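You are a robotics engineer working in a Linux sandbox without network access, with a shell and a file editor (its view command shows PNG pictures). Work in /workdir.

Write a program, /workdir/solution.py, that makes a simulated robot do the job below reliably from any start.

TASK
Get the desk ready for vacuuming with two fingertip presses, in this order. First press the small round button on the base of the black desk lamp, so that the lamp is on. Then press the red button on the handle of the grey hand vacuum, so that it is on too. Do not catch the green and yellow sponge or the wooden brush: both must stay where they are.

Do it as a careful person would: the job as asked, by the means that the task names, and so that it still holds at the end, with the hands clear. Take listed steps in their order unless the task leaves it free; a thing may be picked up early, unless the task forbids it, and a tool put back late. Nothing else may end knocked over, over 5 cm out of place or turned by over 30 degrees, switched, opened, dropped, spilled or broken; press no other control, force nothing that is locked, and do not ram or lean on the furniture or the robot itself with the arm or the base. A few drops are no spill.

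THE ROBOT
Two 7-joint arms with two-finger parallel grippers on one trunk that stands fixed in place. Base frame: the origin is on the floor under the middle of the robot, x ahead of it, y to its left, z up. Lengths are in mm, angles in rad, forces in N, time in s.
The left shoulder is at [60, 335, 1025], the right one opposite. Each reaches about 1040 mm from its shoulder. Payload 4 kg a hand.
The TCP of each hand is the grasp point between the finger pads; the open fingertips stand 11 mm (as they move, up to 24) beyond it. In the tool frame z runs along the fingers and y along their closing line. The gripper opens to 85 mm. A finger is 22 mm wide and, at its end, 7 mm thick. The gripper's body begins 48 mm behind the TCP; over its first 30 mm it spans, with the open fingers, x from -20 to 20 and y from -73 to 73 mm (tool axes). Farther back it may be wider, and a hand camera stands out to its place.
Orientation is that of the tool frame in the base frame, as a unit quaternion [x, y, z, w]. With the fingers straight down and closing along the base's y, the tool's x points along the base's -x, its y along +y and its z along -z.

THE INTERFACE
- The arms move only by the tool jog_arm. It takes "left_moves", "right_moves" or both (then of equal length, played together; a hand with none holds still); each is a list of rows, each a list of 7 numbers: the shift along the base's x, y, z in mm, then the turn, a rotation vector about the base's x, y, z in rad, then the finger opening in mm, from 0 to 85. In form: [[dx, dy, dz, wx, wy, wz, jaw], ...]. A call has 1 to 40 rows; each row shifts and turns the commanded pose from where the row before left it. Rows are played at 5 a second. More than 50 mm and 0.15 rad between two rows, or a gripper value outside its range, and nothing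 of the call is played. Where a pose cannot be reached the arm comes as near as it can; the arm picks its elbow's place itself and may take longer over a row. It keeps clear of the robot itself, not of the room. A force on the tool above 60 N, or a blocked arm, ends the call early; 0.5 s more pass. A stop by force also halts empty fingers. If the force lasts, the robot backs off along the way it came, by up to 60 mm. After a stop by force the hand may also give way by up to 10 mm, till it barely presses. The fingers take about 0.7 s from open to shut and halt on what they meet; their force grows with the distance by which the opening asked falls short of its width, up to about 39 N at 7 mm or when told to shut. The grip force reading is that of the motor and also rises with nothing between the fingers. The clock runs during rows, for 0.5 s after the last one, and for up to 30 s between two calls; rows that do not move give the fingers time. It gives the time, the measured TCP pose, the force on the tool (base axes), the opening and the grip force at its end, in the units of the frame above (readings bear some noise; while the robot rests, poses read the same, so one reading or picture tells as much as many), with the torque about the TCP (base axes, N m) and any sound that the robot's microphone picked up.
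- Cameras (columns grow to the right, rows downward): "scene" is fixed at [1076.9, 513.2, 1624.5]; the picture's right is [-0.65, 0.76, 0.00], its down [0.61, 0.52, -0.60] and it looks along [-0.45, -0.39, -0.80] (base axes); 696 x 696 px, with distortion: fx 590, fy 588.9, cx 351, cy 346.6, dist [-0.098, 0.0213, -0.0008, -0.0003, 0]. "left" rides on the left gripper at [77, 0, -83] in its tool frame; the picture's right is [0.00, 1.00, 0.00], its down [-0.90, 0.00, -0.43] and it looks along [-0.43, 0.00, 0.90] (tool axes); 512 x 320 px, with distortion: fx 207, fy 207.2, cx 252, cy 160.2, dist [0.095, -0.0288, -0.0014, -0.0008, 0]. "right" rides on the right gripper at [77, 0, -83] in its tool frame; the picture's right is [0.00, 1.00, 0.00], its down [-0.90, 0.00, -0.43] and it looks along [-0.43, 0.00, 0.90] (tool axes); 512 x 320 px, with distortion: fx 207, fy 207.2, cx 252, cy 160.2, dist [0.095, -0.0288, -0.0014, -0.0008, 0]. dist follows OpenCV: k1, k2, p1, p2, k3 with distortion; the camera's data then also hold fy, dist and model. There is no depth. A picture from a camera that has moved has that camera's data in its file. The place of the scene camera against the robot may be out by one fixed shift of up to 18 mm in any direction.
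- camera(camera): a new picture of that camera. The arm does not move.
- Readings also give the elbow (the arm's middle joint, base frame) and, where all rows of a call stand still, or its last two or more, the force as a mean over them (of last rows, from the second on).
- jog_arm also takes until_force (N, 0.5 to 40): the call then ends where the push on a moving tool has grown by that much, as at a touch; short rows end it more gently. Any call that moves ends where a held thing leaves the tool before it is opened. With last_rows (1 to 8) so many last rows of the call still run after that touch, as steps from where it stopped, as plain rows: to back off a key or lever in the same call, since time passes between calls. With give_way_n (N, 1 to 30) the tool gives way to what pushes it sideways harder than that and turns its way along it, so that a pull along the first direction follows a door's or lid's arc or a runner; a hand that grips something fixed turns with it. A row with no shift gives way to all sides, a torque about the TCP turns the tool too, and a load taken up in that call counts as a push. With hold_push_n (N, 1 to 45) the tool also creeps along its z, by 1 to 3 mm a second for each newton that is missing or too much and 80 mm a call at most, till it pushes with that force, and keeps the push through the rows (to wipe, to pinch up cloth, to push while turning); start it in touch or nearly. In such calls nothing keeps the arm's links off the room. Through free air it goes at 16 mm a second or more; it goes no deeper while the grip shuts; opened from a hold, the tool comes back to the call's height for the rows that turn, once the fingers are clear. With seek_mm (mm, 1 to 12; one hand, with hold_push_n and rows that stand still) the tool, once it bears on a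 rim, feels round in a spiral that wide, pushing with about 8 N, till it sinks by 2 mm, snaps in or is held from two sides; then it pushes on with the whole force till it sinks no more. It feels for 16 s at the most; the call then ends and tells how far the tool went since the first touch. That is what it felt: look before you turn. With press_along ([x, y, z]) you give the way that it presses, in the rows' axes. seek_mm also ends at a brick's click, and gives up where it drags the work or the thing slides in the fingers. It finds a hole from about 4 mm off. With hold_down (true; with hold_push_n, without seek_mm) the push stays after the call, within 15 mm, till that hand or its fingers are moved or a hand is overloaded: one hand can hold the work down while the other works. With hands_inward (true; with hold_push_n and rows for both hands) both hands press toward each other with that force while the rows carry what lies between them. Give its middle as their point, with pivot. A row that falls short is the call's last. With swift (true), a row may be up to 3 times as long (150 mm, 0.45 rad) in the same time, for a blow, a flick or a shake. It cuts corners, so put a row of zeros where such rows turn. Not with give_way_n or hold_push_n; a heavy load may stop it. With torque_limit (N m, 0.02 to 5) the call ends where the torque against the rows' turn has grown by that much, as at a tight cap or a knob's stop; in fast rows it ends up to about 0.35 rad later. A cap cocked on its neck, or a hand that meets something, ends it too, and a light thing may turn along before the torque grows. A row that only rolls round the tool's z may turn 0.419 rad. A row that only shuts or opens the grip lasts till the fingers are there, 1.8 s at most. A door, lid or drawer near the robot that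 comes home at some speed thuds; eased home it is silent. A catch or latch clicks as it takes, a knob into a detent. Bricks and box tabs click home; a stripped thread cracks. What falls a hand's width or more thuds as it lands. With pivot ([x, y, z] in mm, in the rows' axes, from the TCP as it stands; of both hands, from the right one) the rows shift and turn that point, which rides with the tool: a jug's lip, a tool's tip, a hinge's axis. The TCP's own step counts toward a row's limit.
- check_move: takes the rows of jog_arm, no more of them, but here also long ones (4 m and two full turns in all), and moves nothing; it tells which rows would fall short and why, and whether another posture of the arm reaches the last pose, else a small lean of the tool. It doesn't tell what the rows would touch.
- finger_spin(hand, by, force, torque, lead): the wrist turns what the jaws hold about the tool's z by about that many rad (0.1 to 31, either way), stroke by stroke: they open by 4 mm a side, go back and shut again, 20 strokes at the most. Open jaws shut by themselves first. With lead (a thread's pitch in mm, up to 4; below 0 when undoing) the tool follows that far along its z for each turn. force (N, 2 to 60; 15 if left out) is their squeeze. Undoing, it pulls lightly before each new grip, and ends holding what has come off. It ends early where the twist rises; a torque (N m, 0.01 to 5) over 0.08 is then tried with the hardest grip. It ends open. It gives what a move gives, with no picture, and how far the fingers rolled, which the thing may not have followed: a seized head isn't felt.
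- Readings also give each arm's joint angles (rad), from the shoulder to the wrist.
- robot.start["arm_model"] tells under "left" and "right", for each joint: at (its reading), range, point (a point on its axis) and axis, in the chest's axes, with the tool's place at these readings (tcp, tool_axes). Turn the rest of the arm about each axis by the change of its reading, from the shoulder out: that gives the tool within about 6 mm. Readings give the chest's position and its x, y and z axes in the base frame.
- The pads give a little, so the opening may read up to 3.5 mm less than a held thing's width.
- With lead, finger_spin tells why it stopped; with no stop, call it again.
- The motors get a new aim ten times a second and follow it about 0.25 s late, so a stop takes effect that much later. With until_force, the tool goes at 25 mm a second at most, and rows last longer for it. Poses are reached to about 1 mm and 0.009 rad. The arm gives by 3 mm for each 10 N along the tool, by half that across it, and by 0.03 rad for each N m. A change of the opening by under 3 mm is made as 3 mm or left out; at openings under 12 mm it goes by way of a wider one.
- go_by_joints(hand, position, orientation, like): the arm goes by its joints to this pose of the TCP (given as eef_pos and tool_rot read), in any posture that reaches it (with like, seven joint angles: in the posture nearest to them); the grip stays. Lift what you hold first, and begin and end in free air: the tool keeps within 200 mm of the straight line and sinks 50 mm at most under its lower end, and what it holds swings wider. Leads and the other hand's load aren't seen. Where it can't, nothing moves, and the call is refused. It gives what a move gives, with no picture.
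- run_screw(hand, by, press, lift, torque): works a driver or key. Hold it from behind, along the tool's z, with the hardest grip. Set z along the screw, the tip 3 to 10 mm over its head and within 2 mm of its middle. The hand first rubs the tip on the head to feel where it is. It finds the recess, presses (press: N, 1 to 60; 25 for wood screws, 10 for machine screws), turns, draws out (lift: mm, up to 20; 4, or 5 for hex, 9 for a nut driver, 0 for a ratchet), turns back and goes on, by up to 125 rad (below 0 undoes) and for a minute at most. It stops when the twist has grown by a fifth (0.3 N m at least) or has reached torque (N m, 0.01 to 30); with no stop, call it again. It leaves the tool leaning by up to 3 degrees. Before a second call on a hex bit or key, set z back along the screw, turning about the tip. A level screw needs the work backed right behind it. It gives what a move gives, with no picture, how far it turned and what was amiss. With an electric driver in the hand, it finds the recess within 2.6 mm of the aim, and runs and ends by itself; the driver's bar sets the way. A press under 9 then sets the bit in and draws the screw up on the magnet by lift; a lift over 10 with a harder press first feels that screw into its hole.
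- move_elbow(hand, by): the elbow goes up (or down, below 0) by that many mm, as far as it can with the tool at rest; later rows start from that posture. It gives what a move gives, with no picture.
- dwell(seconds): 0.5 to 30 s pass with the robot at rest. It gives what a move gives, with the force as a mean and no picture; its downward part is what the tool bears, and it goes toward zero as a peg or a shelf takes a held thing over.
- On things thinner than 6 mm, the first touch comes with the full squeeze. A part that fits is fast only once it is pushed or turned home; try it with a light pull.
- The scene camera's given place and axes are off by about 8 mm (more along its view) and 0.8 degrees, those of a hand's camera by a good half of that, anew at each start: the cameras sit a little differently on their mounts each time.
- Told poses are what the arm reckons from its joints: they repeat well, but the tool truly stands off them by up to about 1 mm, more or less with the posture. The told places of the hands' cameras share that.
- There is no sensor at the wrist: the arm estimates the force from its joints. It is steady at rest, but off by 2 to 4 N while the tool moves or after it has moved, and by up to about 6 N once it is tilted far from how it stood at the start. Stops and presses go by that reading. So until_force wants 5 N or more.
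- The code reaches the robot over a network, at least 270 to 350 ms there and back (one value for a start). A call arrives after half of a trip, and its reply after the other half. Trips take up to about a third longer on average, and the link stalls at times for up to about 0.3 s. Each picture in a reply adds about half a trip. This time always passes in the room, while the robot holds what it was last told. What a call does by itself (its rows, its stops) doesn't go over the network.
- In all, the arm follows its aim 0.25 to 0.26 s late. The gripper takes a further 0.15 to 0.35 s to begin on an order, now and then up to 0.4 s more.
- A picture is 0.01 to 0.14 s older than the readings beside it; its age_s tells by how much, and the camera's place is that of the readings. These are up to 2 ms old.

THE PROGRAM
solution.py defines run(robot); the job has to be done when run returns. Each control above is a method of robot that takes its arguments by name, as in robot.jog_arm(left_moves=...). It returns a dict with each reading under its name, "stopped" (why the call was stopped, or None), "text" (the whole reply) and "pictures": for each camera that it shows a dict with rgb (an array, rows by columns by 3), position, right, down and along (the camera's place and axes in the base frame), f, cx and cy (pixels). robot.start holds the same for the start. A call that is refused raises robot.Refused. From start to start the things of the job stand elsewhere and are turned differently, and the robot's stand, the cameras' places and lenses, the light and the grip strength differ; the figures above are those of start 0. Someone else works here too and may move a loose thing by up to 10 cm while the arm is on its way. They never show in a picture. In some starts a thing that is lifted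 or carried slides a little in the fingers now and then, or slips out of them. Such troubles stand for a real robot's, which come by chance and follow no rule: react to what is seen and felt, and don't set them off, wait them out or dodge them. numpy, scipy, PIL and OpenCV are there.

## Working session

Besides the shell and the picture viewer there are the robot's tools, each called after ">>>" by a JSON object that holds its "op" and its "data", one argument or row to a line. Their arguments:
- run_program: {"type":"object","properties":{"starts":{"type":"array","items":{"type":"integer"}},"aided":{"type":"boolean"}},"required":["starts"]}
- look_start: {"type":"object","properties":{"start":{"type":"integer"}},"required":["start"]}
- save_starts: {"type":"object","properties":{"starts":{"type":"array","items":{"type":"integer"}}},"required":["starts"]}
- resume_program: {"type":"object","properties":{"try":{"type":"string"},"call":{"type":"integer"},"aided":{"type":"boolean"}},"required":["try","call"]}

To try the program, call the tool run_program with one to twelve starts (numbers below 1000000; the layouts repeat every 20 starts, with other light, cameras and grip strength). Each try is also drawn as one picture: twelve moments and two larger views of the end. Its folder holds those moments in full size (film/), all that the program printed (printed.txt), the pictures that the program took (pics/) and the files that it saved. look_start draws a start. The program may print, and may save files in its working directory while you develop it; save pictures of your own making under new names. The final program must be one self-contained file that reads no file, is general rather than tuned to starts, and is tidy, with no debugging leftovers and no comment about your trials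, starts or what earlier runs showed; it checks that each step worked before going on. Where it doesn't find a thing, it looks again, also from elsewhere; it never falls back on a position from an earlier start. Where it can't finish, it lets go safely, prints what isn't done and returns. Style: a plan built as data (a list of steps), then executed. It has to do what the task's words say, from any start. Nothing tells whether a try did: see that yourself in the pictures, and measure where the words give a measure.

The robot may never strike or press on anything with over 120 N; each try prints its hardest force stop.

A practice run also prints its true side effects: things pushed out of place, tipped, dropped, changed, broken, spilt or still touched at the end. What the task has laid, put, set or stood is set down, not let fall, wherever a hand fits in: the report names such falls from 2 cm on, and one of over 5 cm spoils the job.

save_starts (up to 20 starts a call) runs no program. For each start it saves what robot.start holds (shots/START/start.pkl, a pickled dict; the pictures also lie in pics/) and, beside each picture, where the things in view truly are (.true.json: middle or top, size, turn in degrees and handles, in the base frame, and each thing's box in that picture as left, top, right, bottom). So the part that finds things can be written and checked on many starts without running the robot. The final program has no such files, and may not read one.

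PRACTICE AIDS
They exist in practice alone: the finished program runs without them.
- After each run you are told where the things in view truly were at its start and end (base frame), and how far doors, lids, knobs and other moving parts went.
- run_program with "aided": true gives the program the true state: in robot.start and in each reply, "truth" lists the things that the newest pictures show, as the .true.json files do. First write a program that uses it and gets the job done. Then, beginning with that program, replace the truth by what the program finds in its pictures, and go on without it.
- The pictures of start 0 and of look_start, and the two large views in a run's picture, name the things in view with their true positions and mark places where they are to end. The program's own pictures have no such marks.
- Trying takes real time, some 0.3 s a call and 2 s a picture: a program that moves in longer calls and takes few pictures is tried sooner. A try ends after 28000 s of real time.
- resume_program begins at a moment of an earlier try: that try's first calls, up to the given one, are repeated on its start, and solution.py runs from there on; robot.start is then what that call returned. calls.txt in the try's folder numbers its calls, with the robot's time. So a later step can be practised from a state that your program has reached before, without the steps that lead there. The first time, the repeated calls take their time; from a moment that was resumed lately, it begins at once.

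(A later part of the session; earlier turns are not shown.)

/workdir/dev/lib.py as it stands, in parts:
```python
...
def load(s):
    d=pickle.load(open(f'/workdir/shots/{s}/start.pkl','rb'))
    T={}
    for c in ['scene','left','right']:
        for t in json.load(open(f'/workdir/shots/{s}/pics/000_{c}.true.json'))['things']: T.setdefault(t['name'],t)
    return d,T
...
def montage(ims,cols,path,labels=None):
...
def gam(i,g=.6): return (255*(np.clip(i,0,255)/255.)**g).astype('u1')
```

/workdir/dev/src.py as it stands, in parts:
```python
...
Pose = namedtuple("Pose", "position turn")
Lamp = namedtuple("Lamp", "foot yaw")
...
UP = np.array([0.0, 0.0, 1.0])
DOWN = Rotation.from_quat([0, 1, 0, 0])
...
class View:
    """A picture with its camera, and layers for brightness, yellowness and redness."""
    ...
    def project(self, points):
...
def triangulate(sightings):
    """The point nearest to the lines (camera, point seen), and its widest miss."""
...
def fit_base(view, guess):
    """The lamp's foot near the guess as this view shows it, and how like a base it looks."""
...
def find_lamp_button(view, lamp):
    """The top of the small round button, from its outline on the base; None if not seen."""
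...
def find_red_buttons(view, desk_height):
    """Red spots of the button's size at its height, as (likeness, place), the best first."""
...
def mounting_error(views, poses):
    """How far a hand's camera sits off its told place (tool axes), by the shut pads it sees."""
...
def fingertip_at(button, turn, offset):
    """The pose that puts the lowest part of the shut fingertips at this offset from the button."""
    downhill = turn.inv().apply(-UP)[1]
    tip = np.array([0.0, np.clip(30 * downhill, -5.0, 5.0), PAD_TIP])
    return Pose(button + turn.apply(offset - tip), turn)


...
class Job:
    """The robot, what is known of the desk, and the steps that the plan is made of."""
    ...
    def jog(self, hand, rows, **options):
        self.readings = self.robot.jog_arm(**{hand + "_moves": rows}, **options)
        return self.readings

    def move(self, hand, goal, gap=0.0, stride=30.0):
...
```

>>> {"op": "run_program", "data": {
  "starts": [1,2,4,5,7,8,11,14,17,19,23,30],
  "aided": true
}}

```text
start 1: the program ran to its end; ended at 90 s after 47 calls; force stops 0; side effects: none; picture: runs/006_start1/film.png
truly, at the start (base frame, mm): desk lamp switch middle [722.0, -109.0, 772.0], slid to -0.0 (shut 0.0, open 2.0); hand vacuum power button middle [570.0, 171.0, 902.0], slid to -0.0 (shut 0.0, open 2.0); sponge middle [719.0, 453.0, 766.0]; upholstery brush middle [840.0, 338.0, 770.0], turned -1.0 degrees; hand vacuum middle [570.0, 251.0, 826.0], turned -90.0 degrees; desk lamp middle [650.0, -63.0, 978.0], turned -90.0 degrees
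truly, at the end (base frame, mm): desk lamp switch middle [722.0, -109.0, 772.0], slid to -0.0 (shut 0.0, open 2.0); hand vacuum power button middle [570.0, 171.0, 902.0], slid to -0.0 (shut 0.0, open 2.0); sponge middle [719.0, 453.0, 766.0]; upholstery brush middle [840.0, 338.0, 770.0], turned -1.0 degrees; hand vacuum middle [570.0, 251.0, 826.0], turned -90.0 degrees
truly, parts that move: desk lamp switch slides from 0 (shut) to 2 (open) mm: -0 at the start, -0 to -0 on the way, -0 at the end; hand vacuum power button slides from 0 (shut) to 2 (open) mm: -0 at the start, -0 to -0 on the way, -0 at the end
   survey:lamp [ 727.9 -107.8  757.3] yaw -2.0
   approach:lamp right [ 30.   0. -15.]
   aim:lamp [ 702.2 -129.3  816. ] yaw 22.5
Could not see that the lamp is lit: the lamp does not light the desk
   survey:lamp [ 725.3 -107.8  759.7] yaw -2.0
   approach:lamp right [ 30.   0. -15.]
   aim:lamp [ 717.2 -110.7  778.2] yaw 1.5
   press:lamp heard click 
   survey:vacuum [583.2 167.3 879.3] yaw -2.0
   approach:vacuum left [0. 0. 0.]
   aim:vacuum [565.6 171.5 903.3] yaw -2.0
   press:vacuum heard click 
The lamp and the vacuum are on, and the hands are clear.

start 2: the program ran to its end; ended at 61 s after 31 calls; force stops 0; side effects: none; picture: runs/006_start2/film.png
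truly, at the start (base frame, mm): desk lamp switch middle [672.0, -159.0, 772.0], slid to -0.0 (shut 0.0, open 2.0); hand vacuum power button middle [520.0, 121.0, 902.0], slid to -0.0 (shut 0.0, open 2.0); sponge middle [642.0, 345.0, 766.0]; upholstery brush middle [810.0, 334.0, 770.0], turned -13.0 degrees; hand vacuum middle [520.0, 201.0, 826.0], turned -90.0 degrees; desk lamp middle [600.0, -113.0, 978.0], turned -90.0 degrees
truly, at the end (base frame, mm): desk lamp switch middle [672.0, -159.0, 772.0], slid to -0.0 (shut 0.0, open 2.0); hand vacuum power button middle [520.0, 121.0, 902.0], slid to -0.0 (shut 0.0, open 2.0); sponge middle [642.0, 345.0, 766.0]; upholstery brush middle [810.0, 334.0, 770.0], turned -13.0 degrees; hand vacuum middle [520.0, 201.0, 826.0], turned -90.0 degrees
truly, parts that move: desk lamp switch slides from 0 (shut) to 2 (open) mm: -0 at the start, -0 to -0 on the way, -0 at the end; hand vacuum power button slides from 0 (shut) to 2 (open) mm: -0 at the start, -0 to -0 on the way, -0 at the end
   survey:lamp [ 670.  -157.7  766.4] yaw -2.0
   approach:lamp right [ 30.   0. -15.]
   aim:lamp [ 666.1 -160.8  776.9] yaw 2.0
   press:lamp heard click 
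   survey:vacuum [521.6 123.7 895.1] yaw -2.0
   approach:vacuum left [0. 0. 0.]
   aim:vacuum [514.1 119.5 905.8] yaw -2.0
   press:vacuum heard click 
The lamp and the vacuum are on, and the hands are clear.

start 4: the program ran to its end; ended at 64 s after 32 calls; force stops 0; side effects: none; picture: runs/006_start4/film.png
truly, at the start (base frame, mm): desk lamp switch middle [772.0, -159.0, 772.0], slid to -0.0 (shut 0.0, open 2.0); hand vacuum power button middle [620.0, 121.0, 902.0], slid to -0.0 (shut 0.0, open 2.0); sponge middle [758.0, 363.0, 766.0]; upholstery brush middle [923.0, 330.0, 770.0], turned -59.0 degrees
truly, at the end (base frame, mm): desk lamp switch middle [772.0, -159.0, 772.0], slid to -0.0 (shut 0.0, open 2.0); hand vacuum power button middle [620.0, 121.0, 902.0], slid to -0.0 (shut 0.0, open 2.0); sponge middle [758.0, 363.0, 766.0]; upholstery brush middle [923.0, 330.0, 770.0], turned -59.0 degrees
truly, parts that move: desk lamp switch slides from 0 (shut) to 2 (open) mm: -0 at the start, -0 to -0 on the way, -0 at the end; hand vacuum power button slides from 0 (shut) to 2 (open) mm: -0 at the start, -0 to -0 on the way, -0 at the end
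   survey:lamp [ 773.8 -171.5  758. ] yaw 0.0
   approach:lamp right [ 30.   0. -15.]
   aim:lamp [ 765.4 -160.   778.5] yaw 1.5
   press:lamp heard click 
   survey:vacuum [630.3 107.5 879.5] yaw 1.0
   approach:vacuum left [0. 0. 0.]
   aim:vacuum [615.1 121.5 903.9] yaw 1.0
   press:vacuum heard click 
The lamp and the vacuum are on, and the hands are clear.

start 5: the program ran to its end; ended at 65 s after 31 calls; force stops 0; side effects: none; picture: runs/006_start5/film.png
truly, at the start (base frame, mm): desk lamp switch middle [772.0, -159.0, 772.0], slid to -0.0 (shut 0.0, open 2.0); hand vacuum power button middle [620.0, 121.0, 902.0], slid to -0.0 (shut 0.0, open 2.0); sponge middle [745.0, 396.0, 766.0]; upholstery brush middle [916.0, 328.0, 770.0], turned -98.0 degrees; hand vacuum middle [620.0, 201.0, 826.0], turned -90.0 degrees
truly, at the end (base frame, mm): desk lamp switch middle [772.0, -159.0, 772.0], slid to -0.0 (shut 0.0, open 2.0); hand vacuum power button middle [620.0, 121.0, 902.0], slid to -0.0 (shut 0.0, open 2.0); sponge middle [745.0, 396.0, 766.0]; upholstery brush middle [916.0, 328.0, 770.0], turned -98.0 degrees
truly, parts that move: desk lamp switch slides from 0 (shut) to 2 (open) mm: -0 at the start, -0 to -0 on the way, -0 at the end; hand vacuum power button slides from 0 (shut) to 2 (open) mm: -0 at the start, -0 to -0 on the way, -0 at the end
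   survey:lamp [ 778.8 -148.1  763.6] yaw 2.0
   approach:lamp right [ 30.   0. -15.]
   aim:lamp [ 764.9 -160.   779.7] yaw 2.0
   press:lamp heard click 
   survey:vacuum [629.7 121.8 890.6] yaw 2.0
   approach:vacuum left [0. 0. 0.]
   aim:vacuum [614.  121.2 907.2] yaw 2.0
   press:vacuum heard click 
The lamp and the vacuum are on, and the hands are clear.

start 7: the program ran to its end; ended at 70 s after 34 calls; force stops 0; side effects: none; picture: runs/006_start7/film.png
truly, at the start (base frame, mm): desk lamp switch middle [672.0, -159.0, 772.0], slid to -0.0 (shut 0.0, open 2.0); hand vacuum power button middle [520.0, 121.0, 902.0], slid to -0.0 (shut 0.0, open 2.0); sponge middle [647.0, 328.0, 766.0]; upholstery brush middle [811.0, 308.0, 770.0], turned 4.0 degrees; hand vacuum middle [520.0, 201.0, 826.0], turned -90.0 degrees; desk lamp middle [600.0, -113.0, 978.0], turned -90.0 degrees
truly, at the end (base frame, mm): desk lamp switch middle [672.0, -159.0, 772.0], slid to -0.0 (shut 0.0, open 2.0); hand vacuum power button middle [520.0, 121.0, 902.0], slid to -0.0 (shut 0.0, open 2.0); sponge middle [647.0, 328.0, 766.0]; upholstery brush middle [811.0, 308.0, 770.0], turned 4.0 degrees; hand vacuum middle [520.0, 201.0, 826.0], turned -90.0 degrees
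truly, parts that move: desk lamp switch slides from 0 (shut) to 2 (open) mm: -0 at the start, -0 to -0 on the way, -0 at the end; hand vacuum power button slides from 0 (shut) to 2 (open) mm: -0 at the start, -0 to -0 on the way, -0 at the end
   survey:lamp [ 679.7 -161.4  767.6] yaw 0.0
Could not go to the lamp: the right hand fell short of its aim
   survey:lamp [ 677.1 -159.8  771.2] yaw -1.0
   approach:lamp right [ 30.   0. -15.]
   aim:lamp [ 666.  -160.6  778.5] yaw 0.5
   press:lamp heard click 
   survey:vacuum [530.  117.8 900.6] yaw 0.0
   approach:vacuum left [0. 0. 0.]
   aim:vacuum [514.8 119.5 903.5] yaw 0.0
   press:vacuum heard click 
The lamp and the vacuum are on, and the hands are clear.

start 8: the program ran to its end; ended at 67 s after 32 calls; force stops 0; side effects: none; picture: runs/006_start8/film.png
truly, at the start (base frame, mm): desk lamp switch middle [722.0, -159.0, 772.0], slid to -0.0 (shut 0.0, open 2.0); hand vacuum power button middle [570.0, 121.0, 902.0], slid to -0.0 (shut 0.0, open 2.0); sponge middle [720.0, 342.0, 766.0]; upholstery brush middle [850.0, 369.0, 770.0], turned 95.0 degrees; hand vacuum middle [570.0, 201.0, 826.0], turned -90.0 degrees; desk lamp middle [650.0, -113.0, 978.0], turned -90.0 degrees
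truly, at the end (base frame, mm): desk lamp switch middle [722.0, -159.0, 772.0], slid to -0.0 (shut 0.0, open 2.0); hand vacuum power button middle [570.0, 121.0, 902.0], slid to -0.0 (shut 0.0, open 2.0); sponge middle [720.0, 342.0, 766.0]; upholstery brush middle [850.0, 369.0, 770.0], turned 95.0 degrees
truly, parts that move: desk lamp switch slides from 0 (shut) to 2 (open) mm: -0 at the start, -0 to -0 on the way, -0 at the end; hand vacuum power button slides from 0 (shut) to 2 (open) mm: -0 at the start, -0 to -0 on the way, -0 at the end
   survey:lamp [ 735.6 -167.8  761.5] yaw 2.0
   approach:lamp right [ 30.   0. -15.]
   aim:lamp [ 715.7 -160.9  779.6] yaw 1.5
   press:lamp heard click 
   survey:vacuum [580.6 115.3 890.1] yaw 2.0
   approach:vacuum left [0. 0. 0.]
   aim:vacuum [564.8 120.3 904.7] yaw 2.0
   press:vacuum heard click 
The lamp and the vacuum are on, and the hands are clear.

start 11: the program ran to its end; ended at 64 s after 32 calls; force stops 0; side effects: none; picture: runs/006_start11/film.png
truly, at the start (base frame, mm): desk lamp switch middle [722.0, -209.0, 772.0], slid to -0.0 (shut 0.0, open 2.0); hand vacuum power button middle [570.0, 71.0, 902.0], slid to -0.0 (shut 0.0, open 2.0); sponge middle [753.0, 275.0, 766.0]; upholstery brush middle [865.0, 317.0, 770.0], turned 80.0 degrees; hand vacuum middle [570.0, 151.0, 826.0], turned -90.0 degrees; desk lamp middle [650.0, -163.0, 978.0], turned -90.0 degrees
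truly, at the end (base frame, mm): desk lamp switch middle [722.0, -209.0, 772.0], slid to -0.0 (shut 0.0, open 2.0); hand vacuum power button middle [570.0, 71.0, 902.0], slid to -0.0 (shut 0.0, open 2.0); sponge middle [753.0, 275.0, 766.0]; upholstery brush middle [865.0, 317.0, 770.0], turned 80.0 degrees
truly, parts that move: desk lamp switch slides from 0 (shut) to 2 (open) mm: -0 at the start, -0 to -0 on the way, -0 at the end; hand vacuum power button slides from 0 (shut) to 2 (open) mm: -0 at the start, -0 to -0 on the way, -0 at the end
   survey:lamp [ 726.3 -216.4  754.6] yaw 3.0
   approach:lamp right [ 30.   0. -15.]
   aim:lamp [ 718.3 -210.6  778.4] yaw 1.0
   press:lamp heard click 
   survey:vacuum [570.3  68.7 885.4] yaw 3.0
   approach:vacuum left [0. 0. 0.]
   aim:vacuum [564.4  71.  905.5] yaw 3.0
   press:vacuum heard click 
The lamp and the vacuum are on, and the hands are clear.

start 14: the program ran to its end; ended at 61 s after 32 calls; force stops 0; side effects: none; picture: runs/006_start14/film.png
truly, at the start (base frame, mm): desk lamp switch middle [772.0, -159.0, 772.0], slid to -0.0 (shut 0.0, open 2.0); hand vacuum power button middle [620.0, 121.0, 902.0], slid to -0.0 (shut 0.0, open 2.0); sponge middle [743.0, 338.0, 766.0]; upholstery brush middle [869.0, 337.0, 770.0], turned 90.0 degrees; hand vacuum middle [620.0, 201.0, 826.0], turned -90.0 degrees; desk lamp middle [700.0, -113.0, 978.0], turned -90.0 degrees
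truly, at the end (base frame, mm): desk lamp switch middle [772.0, -159.0, 772.0], slid to -0.0 (shut 0.0, open 2.0); hand vacuum power button middle [620.0, 121.0, 902.0], slid to -0.0 (shut 0.0, open 2.0); sponge middle [743.0, 338.0, 766.0]; upholstery brush middle [869.0, 337.0, 770.0], turned 90.0 degrees
truly, parts that move: desk lamp switch slides from 0 (shut) to 2 (open) mm: -0 at the start, -0 to -0 on the way, -0 at the end; hand vacuum power button slides from 0 (shut) to 2 (open) mm: -0 at the start, -0 to -0 on the way, -0 at the end
   survey:lamp [ 773.5 -158.8  766. ] yaw 2.0
   approach:lamp right [ 30.   0. -15.]
   aim:lamp [ 766.9 -160.2  778.4] yaw 0.5
   press:lamp heard click 
   survey:vacuum [614.5 125.8 890.6] yaw 1.0
   approach:vacuum left [0. 0. 0.]
   aim:vacuum [615.1 120.4 904. ] yaw 1.0
   press:vacuum heard click 
The lamp and the vacuum are on, and the hands are clear.

start 17: the program ran to its end; ended at 63 s after 32 calls; force stops 0; side effects: none; picture: runs/006_start17/film.png
truly, at the start (base frame, mm): desk lamp switch middle [722.0, -209.0, 772.0], slid to -0.0 (shut 0.0, open 2.0); hand vacuum power button middle [570.0, 71.0, 902.0], slid to -0.0 (shut 0.0, open 2.0); sponge middle [696.0, 324.0, 766.0]; upholstery brush middle [835.0, 295.0, 770.0], turned -93.0 degrees; desk lamp middle [650.0, -163.0, 978.0], turned -90.0 degrees; hand vacuum middle [570.0, 151.0, 826.0], turned -90.0 degrees
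truly, at the end (base frame, mm): desk lamp switch middle [722.0, -209.0, 772.0], slid to -0.0 (shut 0.0, open 2.0); hand vacuum power button middle [570.0, 71.0, 902.0], slid to -0.0 (shut 0.0, open 2.0); sponge middle [696.0, 324.0, 766.0]; upholstery brush middle [835.0, 295.0, 770.0], turned -93.0 degrees
truly, parts that move: desk lamp switch slides from 0 (shut) to 2 (open) mm: -0 at the start, -0 to -0 on the way, -0 at the end; hand vacuum power button slides from 0 (shut) to 2 (open) mm: -0 at the start, -0 to -0 on the way, -0 at the end
   survey:lamp [ 736.1 -216.2  767.5] yaw 0.0
   approach:lamp right [ 30.   0. -15.]
   aim:lamp [ 717.9 -210.8  776.4] yaw 0.5
   press:lamp heard click 
   survey:vacuum [576.1  64.2 897.3] yaw 0.0
   approach:vacuum left [0. 0. 0.]
   aim:vacuum [564.1  71.  907.6] yaw 0.0
   press:vacuum heard click 
The lamp and the vacuum are on, and the hands are clear.

start 19: the program ran to its end; ended at 65 s after 31 calls; force stops 0; side effects: none; picture: runs/006_start19/film.png
truly, at the start (base frame, mm): desk lamp switch middle [672.0, -159.0, 772.0], slid to -0.0 (shut 0.0, open 2.0); hand vacuum power button middle [520.0, 121.0, 902.0], slid to -0.0 (shut 0.0, open 2.0); sponge middle [653.0, 387.0, 766.0]; upholstery brush middle [771.0, 348.0, 770.0], turned -73.0 degrees; hand vacuum middle [520.0, 201.0, 826.0], turned -90.0 degrees; desk lamp middle [600.0, -113.0, 978.0], turned -90.0 degrees
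truly, at the end (base frame, mm): desk lamp switch middle [672.0, -159.0, 772.0], slid to -0.0 (shut 0.0, open 2.0); hand vacuum power button middle [520.0, 121.0, 902.0], slid to -0.0 (shut 0.0, open 2.0); sponge middle [653.0, 387.0, 766.0]; upholstery brush middle [771.0, 348.0, 770.0], turned -73.0 degrees; hand vacuum middle [520.0, 201.0, 826.0], turned -90.0 degrees
truly, parts that move: desk lamp switch slides from 0 (shut) to 2 (open) mm: -0 at the start, -0 to -0 on the way, -0 at the end; hand vacuum power button slides from 0 (shut) to 2 (open) mm: -0 at the start, -0 to -0 on the way, -0 at the end
   survey:lamp [ 673.1 -160.6  769.3] yaw 0.0
   approach:lamp right [ 30.   0. -15.]
   aim:lamp [ 666.4 -159.5  779.4] yaw 1.5
   press:lamp heard click 
   survey:vacuum [512.1 119.3 902. ] yaw 0.0
   approach:vacuum left [0. 0. 0.]
   aim:vacuum [514.2 119.4 906.6] yaw 0.0
   press:vacuum heard click 
The lamp and the vacuum are on, and the hands are clear.

start 23: the program ran to its end; ended at 70 s after 32 calls; force stops 0; side effects: none; picture: runs/006_start23/film.png
truly, at the start (base frame, mm): desk lamp switch middle [722.0, -209.0, 772.0], slid to -0.0 (shut 0.0, open 2.0); hand vacuum power button middle [570.0, 71.0, 902.0], slid to -0.0 (shut 0.0, open 2.0); sponge middle [726.0, 282.0, 766.0]; upholstery brush middle [885.0, 285.0, 770.0], turned 116.0 degrees; hand vacuum middle [570.0, 151.0, 826.0], turned -90.0 degrees; desk lamp middle [650.0, -163.0, 978.0], turned -90.0 degrees
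truly, at the end (base frame, mm): desk lamp switch middle [722.0, -209.0, 772.0], slid to -0.0 (shut 0.0, open 2.0); hand vacuum power button middle [570.0, 71.0, 902.0], slid to -0.0 (shut 0.0, open 2.0); sponge middle [726.0, 282.0, 766.0]; upholstery brush middle [885.0, 285.0, 770.0], turned 116.0 degrees
truly, parts that move: desk lamp switch slides from 0 (shut) to 2 (open) mm: -0 at the start, -0 to -0 on the way, -0 at the end; hand vacuum power button slides from 0 (shut) to 2 (open) mm: -0 at the start, -0 to -0 on the way, -0 at the end
   survey:lamp [ 717.5 -204.8  768.4] yaw 0.0
   approach:lamp right [ 30.   0. -15.]
   aim:lamp [ 716.5 -210.2  779.1] yaw 0.5
   press:lamp heard click 
   survey:vacuum [565.7  75.6 897.1] yaw 0.0
   approach:vacuum left [0. 0. 0.]
   aim:vacuum [565.2  71.1 905.2] yaw 0.0
   press:vacuum heard click 
The lamp and the vacuum are on, and the hands are clear.

start 30: the program ran to its end; ended at 74 s after 36 calls; force stops 0; side effects: none; picture: runs/006_start30/film.png
truly, at the start (base frame, mm): desk lamp switch middle [722.0, -209.0, 772.0], slid to -0.0 (shut 0.0, open 2.0); hand vacuum power button middle [570.0, 71.0, 902.0], slid to -0.0 (shut 0.0, open 2.0); sponge middle [701.0, 290.0, 766.0]; upholstery brush middle [858.0, 309.0, 770.0], turned -39.0 degrees; desk lamp middle [650.0, -163.0, 978.0], turned -90.0 degrees; hand vacuum middle [570.0, 151.0, 826.0], turned -90.0 degrees
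truly, at the end (base frame, mm): desk lamp switch middle [722.0, -209.0, 772.0], slid to -0.0 (shut 0.0, open 2.0); hand vacuum power button middle [570.0, 71.0, 902.0], slid to -0.0 (shut 0.0, open 2.0); sponge middle [701.0, 290.0, 766.0]; upholstery brush middle [858.0, 309.0, 770.0], turned -39.0 degrees
truly, parts that move: desk lamp switch slides from 0 (shut) to 2 (open) mm: -0 at the start, -0 to -0 on the way, -0 at the end; hand vacuum power button slides from 0 (shut) to 2 (open) mm: -0 at the start, -0 to -0 on the way, -0 at the end
   survey:lamp [ 726.2 -210.   759.2] yaw 3.0
Could not go to the lamp: the right hand fell short of its aim
   survey:lamp [ 724.9 -210.2  759.9] yaw 3.0
   approach:lamp right [ 30.   0. -15.]
   aim:lamp [ 713.8 -212.2  783.2] yaw 3.5
   press:lamp heard click 
   survey:vacuum [567.6  72.3 893.4] yaw 2.0
   approach:vacuum left [0. 0. 0.]
   aim:vacuum [563.5  70.6 906. ] yaw 2.0
   press:vacuum heard click 
The lamp and the vacuum are on, and the hands are clear.
```

```bash
cd /workdir/dev; cat >> lib.py <<'EOF'
import glob,sys
from scipy.spatial.transform import Rotation as Rot
def looks(path,S):
    """hand-camera looks of each aim step: (device, [(picture, View, Pose)], true button)"""
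    log=pickle.load(open(path+'/log.pkl','rb')); out=[]; last=None; prev=None
    s=int(path.split('start')[-1])%20; _,T=load(s)
    tr={'lamp':np.array(T['desk lamp switch']['handles'][0]),'vacuum':np.array(T['hand vacuum power button']['handles'][0])}
    for step,name,kw,r in log:
        if 'left_eef_pos' in r: last=r
        if step.startswith('aim'):
            if prev!=step: out.append((step[4:],[],tr[step[4:]]))
            if name=='camera' and kw['camera']!='scene':
                c=kw['camera']; p=r['pictures'][c]
                out[-1][1].append((p,S.View(p),S.Pose(np.array(last[c+'_eef_pos']),Rot.from_quat(last[c+'_tool_rot']))))
        prev=step
    return out
EOF
cat > a1.py <<'EOF'
from lib import *
import src as S
for run in ('006_start7','006_start30'):
    for step,name,kw,r in pickle.load(open(f'../runs/{run}/log.pkl','rb'))[:8]:
        if name=='jog_arm': print(run,np.sum(kw['right_moves'],0).round(1),r['right_eef_pos'],r['right_joint angles'],r['text'].split('chest axes')[1][60:])
ims=[];lab=[]
for path in sorted(glob.glob('../runs/006_*')):
    for dev,L,b in looks(path,S):
        if dev!='lamp': continue
        for p,V,P in L:
            f,l=S.fit_base(V,b+[30,46,-25]); pl=S.find_lamp_button(V,S.Lamp(f,0.))
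            u,v=V.project(b).astype(int); im=gam(cv2.resize(p['rgb'][v-32:v+32,u-32:u+32],None,fx=2.6,fy=2.6,interpolation=cv2.INTER_CUBIC)*1.5,.7).copy()
            if pl is not None: cv2.circle(im,tuple(((V.project(pl)-[u-32,v-32]+.5)*2.6).astype(int)),1,(255,0,0),-1)
            ims.append(im); lab.append(path.split('start')[1])
montage(ims,9,'/tmp/a.png',lab)
L=looks('../runs/006_start1',S)[0][1]; montage([gam(x[0]['rgb']) for x in L],3,'/tmp/b.png')
EOF
python3 a1.py
```

```text
006_start7 [-132.4 -268.5  137.8    0.     0.     0.   935. ] [304.8, -420.1, 1265.6] [-1.716, 0.309, -1.934, 1.178, 0.325, 2.053, 3.061] 
006_start30 [-122.3 -346.8  146.5    0.     0.     0.  1190. ] [313.7, -484.1, 1244.5] [-1.616, 0.469, -1.925, 1.196, 0.508, 2.056, 3.051] 
```

View /tmp/a.png

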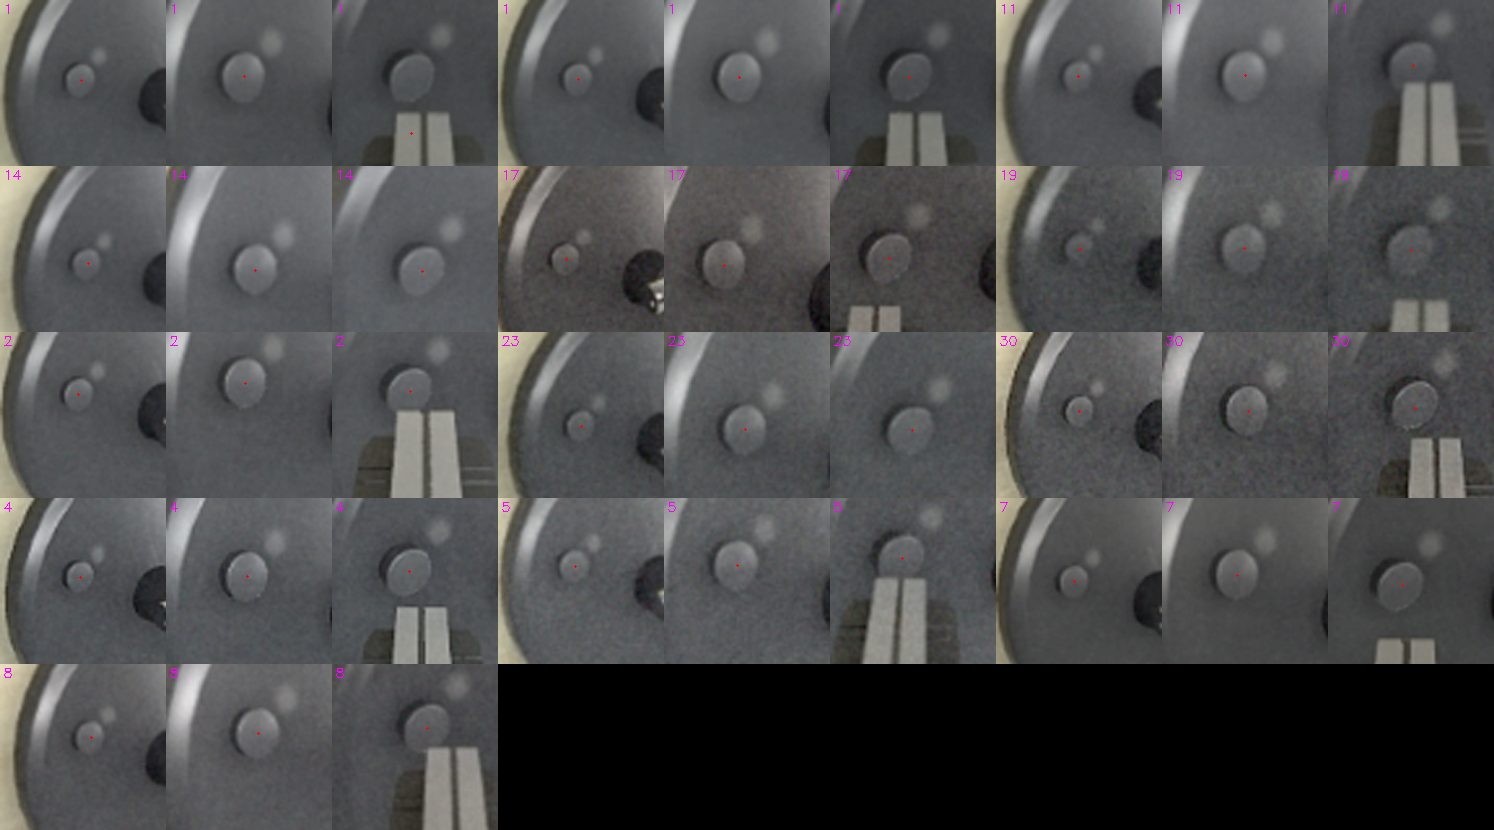

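View /tmp/b.png

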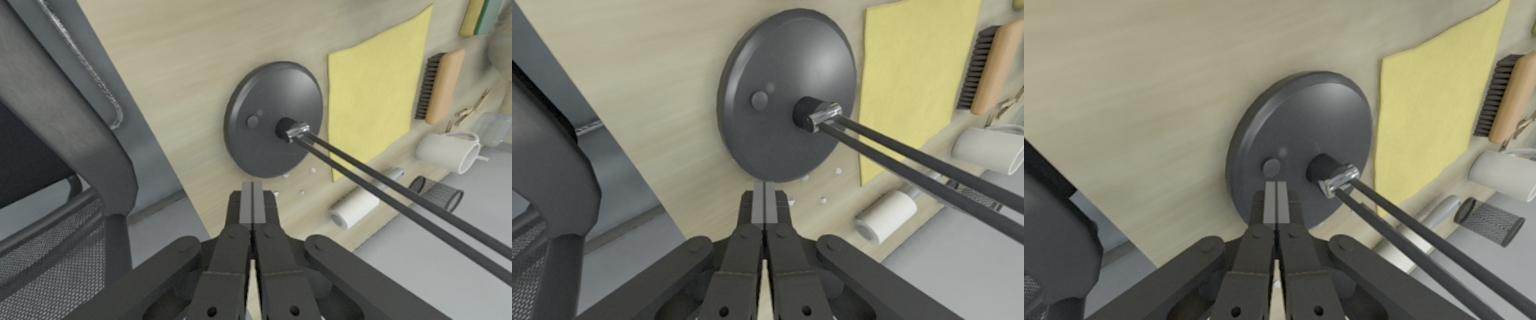

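```bash
cd /workdir/dev; cat > a2.py <<'EOF'
from lib import *
import src as S
np.set_printoptions(suppress=True,linewidth=200)
res={'lamp':[],'vacuum':[]}; raw={'lamp':[],'vacuum':[]}; ft=[]
for path in sorted(glob.glob('../runs/'+sys.argv[1])):
    for dev,L,b in looks(path,S):
        si=[]
        for p,V,P in L:
            if dev=='lamp':
                f,l=S.fit_base(V,b+[30,46,-25]); pl=S.find_lamp_button(V,S.Lamp(f,0.))
            else: pl=S.find_red_buttons(V,750)[0][1]
            si.append((V.position,pl))
        x,m=S.triangulate(si)
        if np.linalg.norm(x-b)>20: continue
        e=S.mounting_error([l[1] for l in L],[l[2] for l in L]); e1=np.array([S.mounting_error([l[1]],[l[2]]) for l in L])
        c=P.turn.inv().apply(b-x); res[dev].append(c-e); raw[dev].append(c)
        if dev=='lamp': ft.append(np.r_[f-x+[-30,-46,25]])
        print(path[-8:],dev,'need',c.round(1),'pads',e.round(1),'res',(c-e).round(1),'miss',m.round(1),'single sd',e1.std(0).round(1))
for k in res: print(k,'raw',np.mean(raw[k],0).round(1),np.std(raw[k],0).round(1),'res',np.mean(res[k],0).round(1),np.std(res[k],0).round(1))
print('model button - triangulated',np.mean(ft,0).round(1),np.std(ft,0).round(1))
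EOF
python3 a2.py '006_*'
```

```text
6_start1 lamp need [-2.8  2.4 -0.3] pads [ 1.1  1.4 -3.9] res [-3.8  1.   3.6] miss 0.6 single sd [0.4 0.4 0.1]
6_start1 vacuum need [-1.6  3.  -5.2] pads [ 2.9  3.5 -4.5] res [-4.5 -0.5 -0.7] miss 0.4 single sd [1.2 0.3 1. ]
_start11 lamp need [-1.9  0.6 -9.6] pads [  1.2   0.1 -13. ] res [-3.1  0.5  3.4] miss 0.3 single sd [0.3 0.7 0.4]
_start11 vacuum need [ 2.2  1.6 -9.1] pads [  7.8   1.6 -10.6] res [-5.6  0.   1.5] miss 0.4 single sd [3.3 0.2 3.3]
_start14 lamp need [ 5.5 -1.2  2.1] pads [10.3 -1.7 -2.9] res [-4.9  0.5  5.1] miss 0.4 single sd [0.3 0.3 0.3]
_start14 vacuum need [-4.1 -4.1 -2.3] pads [ 0.7 -4.6 -2.4] res [-4.8  0.5  0. ] miss 0.6 single sd [0.8 0.4 0.8]
_start17 lamp need [ 5.   8.4 -5.3] pads [ 8.7  6.7 -9.2] res [-3.7  1.7  3.9] miss 0.8 single sd [0.5 0.1 0.4]
_start17 vacuum need [ 1.7 -0.7 -8.7] pads [  7.7  -0.7 -12.3] res [-5.9 -0.   3.6] miss 0.2 single sd [0.5 0.4 1.2]
_start19 lamp need [-1.7  0.7  2.8] pads [ 3.4  1.2 -1.6] res [-5.1 -0.5  4.3] miss 0.6 single sd [0.2 0.1 0.1]
_start19 vacuum need [-3.2 -3.2 -5.3] pads [ 2.6 -4.8 -7.9] res [-5.8  1.6  2.6] miss 0.4 single sd [0.6 0.2 0.6]
6_start2 lamp need [-13.6   2.2   7.6] pads [-8.4  0.1  4.6] res [-5.1  2.1  2.9] miss 0.9 single sd [0.7 0.2 0.5]
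6_start2 vacuum need [ 3.9  3.4 -7.9] pads [ 9.9  1.9 -9.7] res [-5.9  1.5  1.8] miss 1.0 single sd [0.3 0.2 0.3]
_start23 lamp need [3.7 1.1 1.4] pads [ 8.6  1.  -3.1] res [-5.   0.1  4.5] miss 0.5 single sd [0.3 0.6 0.5]
_start23 vacuum need [-5.2  3.6 -8.7] pads [-0.4  3.6 -9.9] res [-4.8 -0.1  1.2] miss 0.4 single sd [0.8 0.2 1.2]
_start30 lamp need [-1.9  0.3 -2.9] pads [  5.   -0.3 -12. ] res [-6.8  0.6  9.1] miss 1.2 single sd [0.7 0.1 0.6]
_start30 vacuum need [-2.1 -2.9 -1.1] pads [ 4.4 -3.4 -3.1] res [-6.5  0.4  2. ] miss 0.7 single sd [0.9 0.3 0.5]
6_start4 lamp need [-1.8  2.2 -4.7] pads [ 4.3  1.6 -8.9] res [-6.   0.6  4.1] miss 0.6 single sd [0.4 0.1 0.2]
6_start4 vacuum need [-1.5  2.  -3.5] pads [ 3.4  2.5 -3.4] res [-4.9 -0.5 -0.1] miss 0.5 single sd [0.8 0.1 0.8]
6_start5 lamp need [-5.6  4.2 -6.5] pads [  0.9   4.2 -11.9] res [-6.6  0.   5.5] miss 1.4 single sd [0.5 0.  0.5]
6_start5 vacuum need [ 0.1 -2.3 -2. ] pads [ 6.1 -2.1 -5.2] res [-6.  -0.2  3.2] miss 0.4 single sd [0.8 0.2 1.3]
6_start7 lamp need [-4.   3.4  9.5] pads [1.4 2.6 5.1] res [-5.4  0.8  4.3] miss 0.2 single sd [0.2 0.3 0.5]
6_start7 vacuum need [-2.7  2.7  0.9] pads [2.4 1.3 1.3] res [-5.2  1.4 -0.5] miss 0.8 single sd [0.6 0.2 0.2]
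6_start8 lamp need [-4.2 -2.5 -4.7] pads [  1.1  -3.1 -10. ] res [-5.3  0.6  5.3] miss 0.3 single sd [0.2 0.4 0.2]
6_start8 vacuum need [ 1.5 -0.7 -7.2] pads [ 6.8 -1.4 -7.9] res [-5.2  0.7  0.7] miss 0.4 single sd [0.2 0.1 0.3]
lamp raw [-1.9  1.8 -0.9] [4.9 2.7 5.5] res [-5.1  0.7  4.7] [1.1 0.7 1.5]
vacuum raw [-0.9  0.2 -5. ] [2.7 2.7 3.2] res [-5.4  0.4  1.3] [0.6 0.7 1.4]
model button - triangulated [ 1.2  2.2 -2.6] [0.8 1.  1.8]
```

```bash
cd /workdir; cat dev/src.py > solution.py; cat >> solution.py <<'EOF'


def run(robot):
    job=Job(robot); T={t['name']:t for t in robot.start['truth']}; v=np.array(T['hand vacuum power button']['handles'][0])
    for rows in ([[0,-50,0,0,0,0,85]]*3,[[-130,-350,200,0,0,0,85]],[[-20,-40,25,0,0,0,85]]*8):
        r=robot.check_move(right_moves=rows); print({k:x for k,x in r.items() if k not in('truth',)})
    job.move('left',fingertip_at(v+50*UP,DOWN,np.zeros(3))); job.move('left',fingertip_at(v+3*UP,DOWN,np.zeros(3)),stride=5)
    for i in range(11):
        r=job.jog('left',[[0,0,-1.2,0,0,0,0]]); print(r['left_eef_pos'][2],r['left_ft_force'][2],r.get('heard'))
    for i in range(7):
        r=job.jog('left',[[0,0,2,0,0,0,0]]); print(r['left_eef_pos'][2],r['left_ft_force'][2],r.get('heard'))
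    r=job.jog('left',([[0,0,-2,0,0,0,0]]*7+[[0,0,0,0,0,0,0]]*3+[[0,0,2,0,0,0,0]]*7+[[0,0,0,0,0,0,0]]*3)*2); print('double',repr(r.get('heard')))
    job.move('left',fingertip_at(v+100*UP,DOWN,np.zeros(3)))
EOF
```

```text
(no output)
```

>>> {"op": "run_program", "data": {
  "starts": [30],
  "aided": true
}}

```text
start 30: the program ran to its end; ended at 36 s after 25 calls; force stops 0; side effects: none; picture: runs/007_start30/film.png
truly, at the start (base frame, mm): desk lamp switch middle [722.0, -209.0, 772.0], slid to -0.0 (shut 0.0, open 2.0); hand vacuum power button middle [570.0, 71.0, 902.0], slid to -0.0 (shut 0.0, open 2.0); sponge middle [701.0, 290.0, 766.0]; upholstery brush middle [858.0, 309.0, 770.0], turned -39.0 degrees; desk lamp middle [650.0, -163.0, 978.0], turned -90.0 degrees; hand vacuum middle [570.0, 151.0, 826.0], turned -90.0 degrees
truly, at the end (base frame, mm): desk lamp switch middle [722.0, -209.0, 772.0], slid to -0.0 (shut 0.0, open 2.0); hand vacuum power button middle [570.0, 71.0, 902.0], slid to -0.0 (shut 0.0, open 2.0); sponge middle [701.0, 290.0, 766.0]; upholstery brush middle [858.0, 309.0, 770.0], turned -39.0 degrees; hand vacuum middle [570.0, 151.0, 826.0], turned -90.0 degrees; desk lamp middle [650.0, -163.0, 978.0], turned -90.0 degrees; yellow dusting cloth middle [812.0, 68.0, 752.0], its own corners [[677.0, 192.0, 752.0], [686.0, -57.0, 753.0], [938.0, -51.0, 752.0], [929.0, 198.0, 753.0]], 100% lying open; paper scrap middle [875.0, -101.0, 753.0], turned -90.0 degrees
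truly, parts that move: desk lamp switch slides from 0 (shut) to 2 (open) mm: -0 at the start, -0 to -0 on the way, -0 at the end; hand vacuum power button slides from 0 (shut) to 2 (open) mm: -0 at the start, -0 to 2 on the way, -0 at the end
{'stopped': None, 'text': 'every row is in reach', 'every row is in reach': '', 'pictures': {}}
{'stopped': None, 'text': 'right hand would fall short: row 1 (row 1: joint 6, 7 at its end (1 is at the shoulder); short by 139.0 mm and 0.0 rad; no clear posture reaches the last pose from here; it does with the tool turned by [-0.262, 0.0, 0.0] rad about the base axes)', 'right hand would fall short': 'row 1 (row 1: joint 6, 7 at its end (1 is at the shoulder); short by 139.0 mm and 0.0 rad; no clear posture reaches the last pose from here; it does with the tool turned by [-0.262, 0.0, 0.0] rad about the base axes)', 'pictures': {}}
{'stopped': None, 'text': 'right hand would fall short: row 6, 7, 8 (row 6: joint 6, 7 at its end (1 is at the shoulder); short by 25.0 mm and 0.0 rad; no clear posture reaches the last pose from here; it does with the tool turned by [-0.262, 0.0, 0.0] rad about the base axes)', 'right hand would fall short': 'row 6, 7, 8 (row 6: joint 6, 7 at its end (1 is at the shoulder); short by 25.0 mm and 0.0 rad; no clear posture reaches the last pose from here; it does with the tool turned by [-0.262, 0.0, 0.0] rad about the base axes)', 'pictures': {}}
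930.9 -0.3 None
929.9 -0.4 None
928.1 1.0 None
927.7 1.5 None
926.2 3.2 click
926.0 4.9 None
925.9 6.6 None
925.9 8.0 None
925.8 9.5 None
925.8 10.6 None
925.7 12.0 None
925.8 10.7 None
925.9 7.7 None
926.0 4.9 None
926.4 2.8 None
928.3 1.6 None
930.6 1.8 None
932.6 1.9 None
double 'click, click'
```

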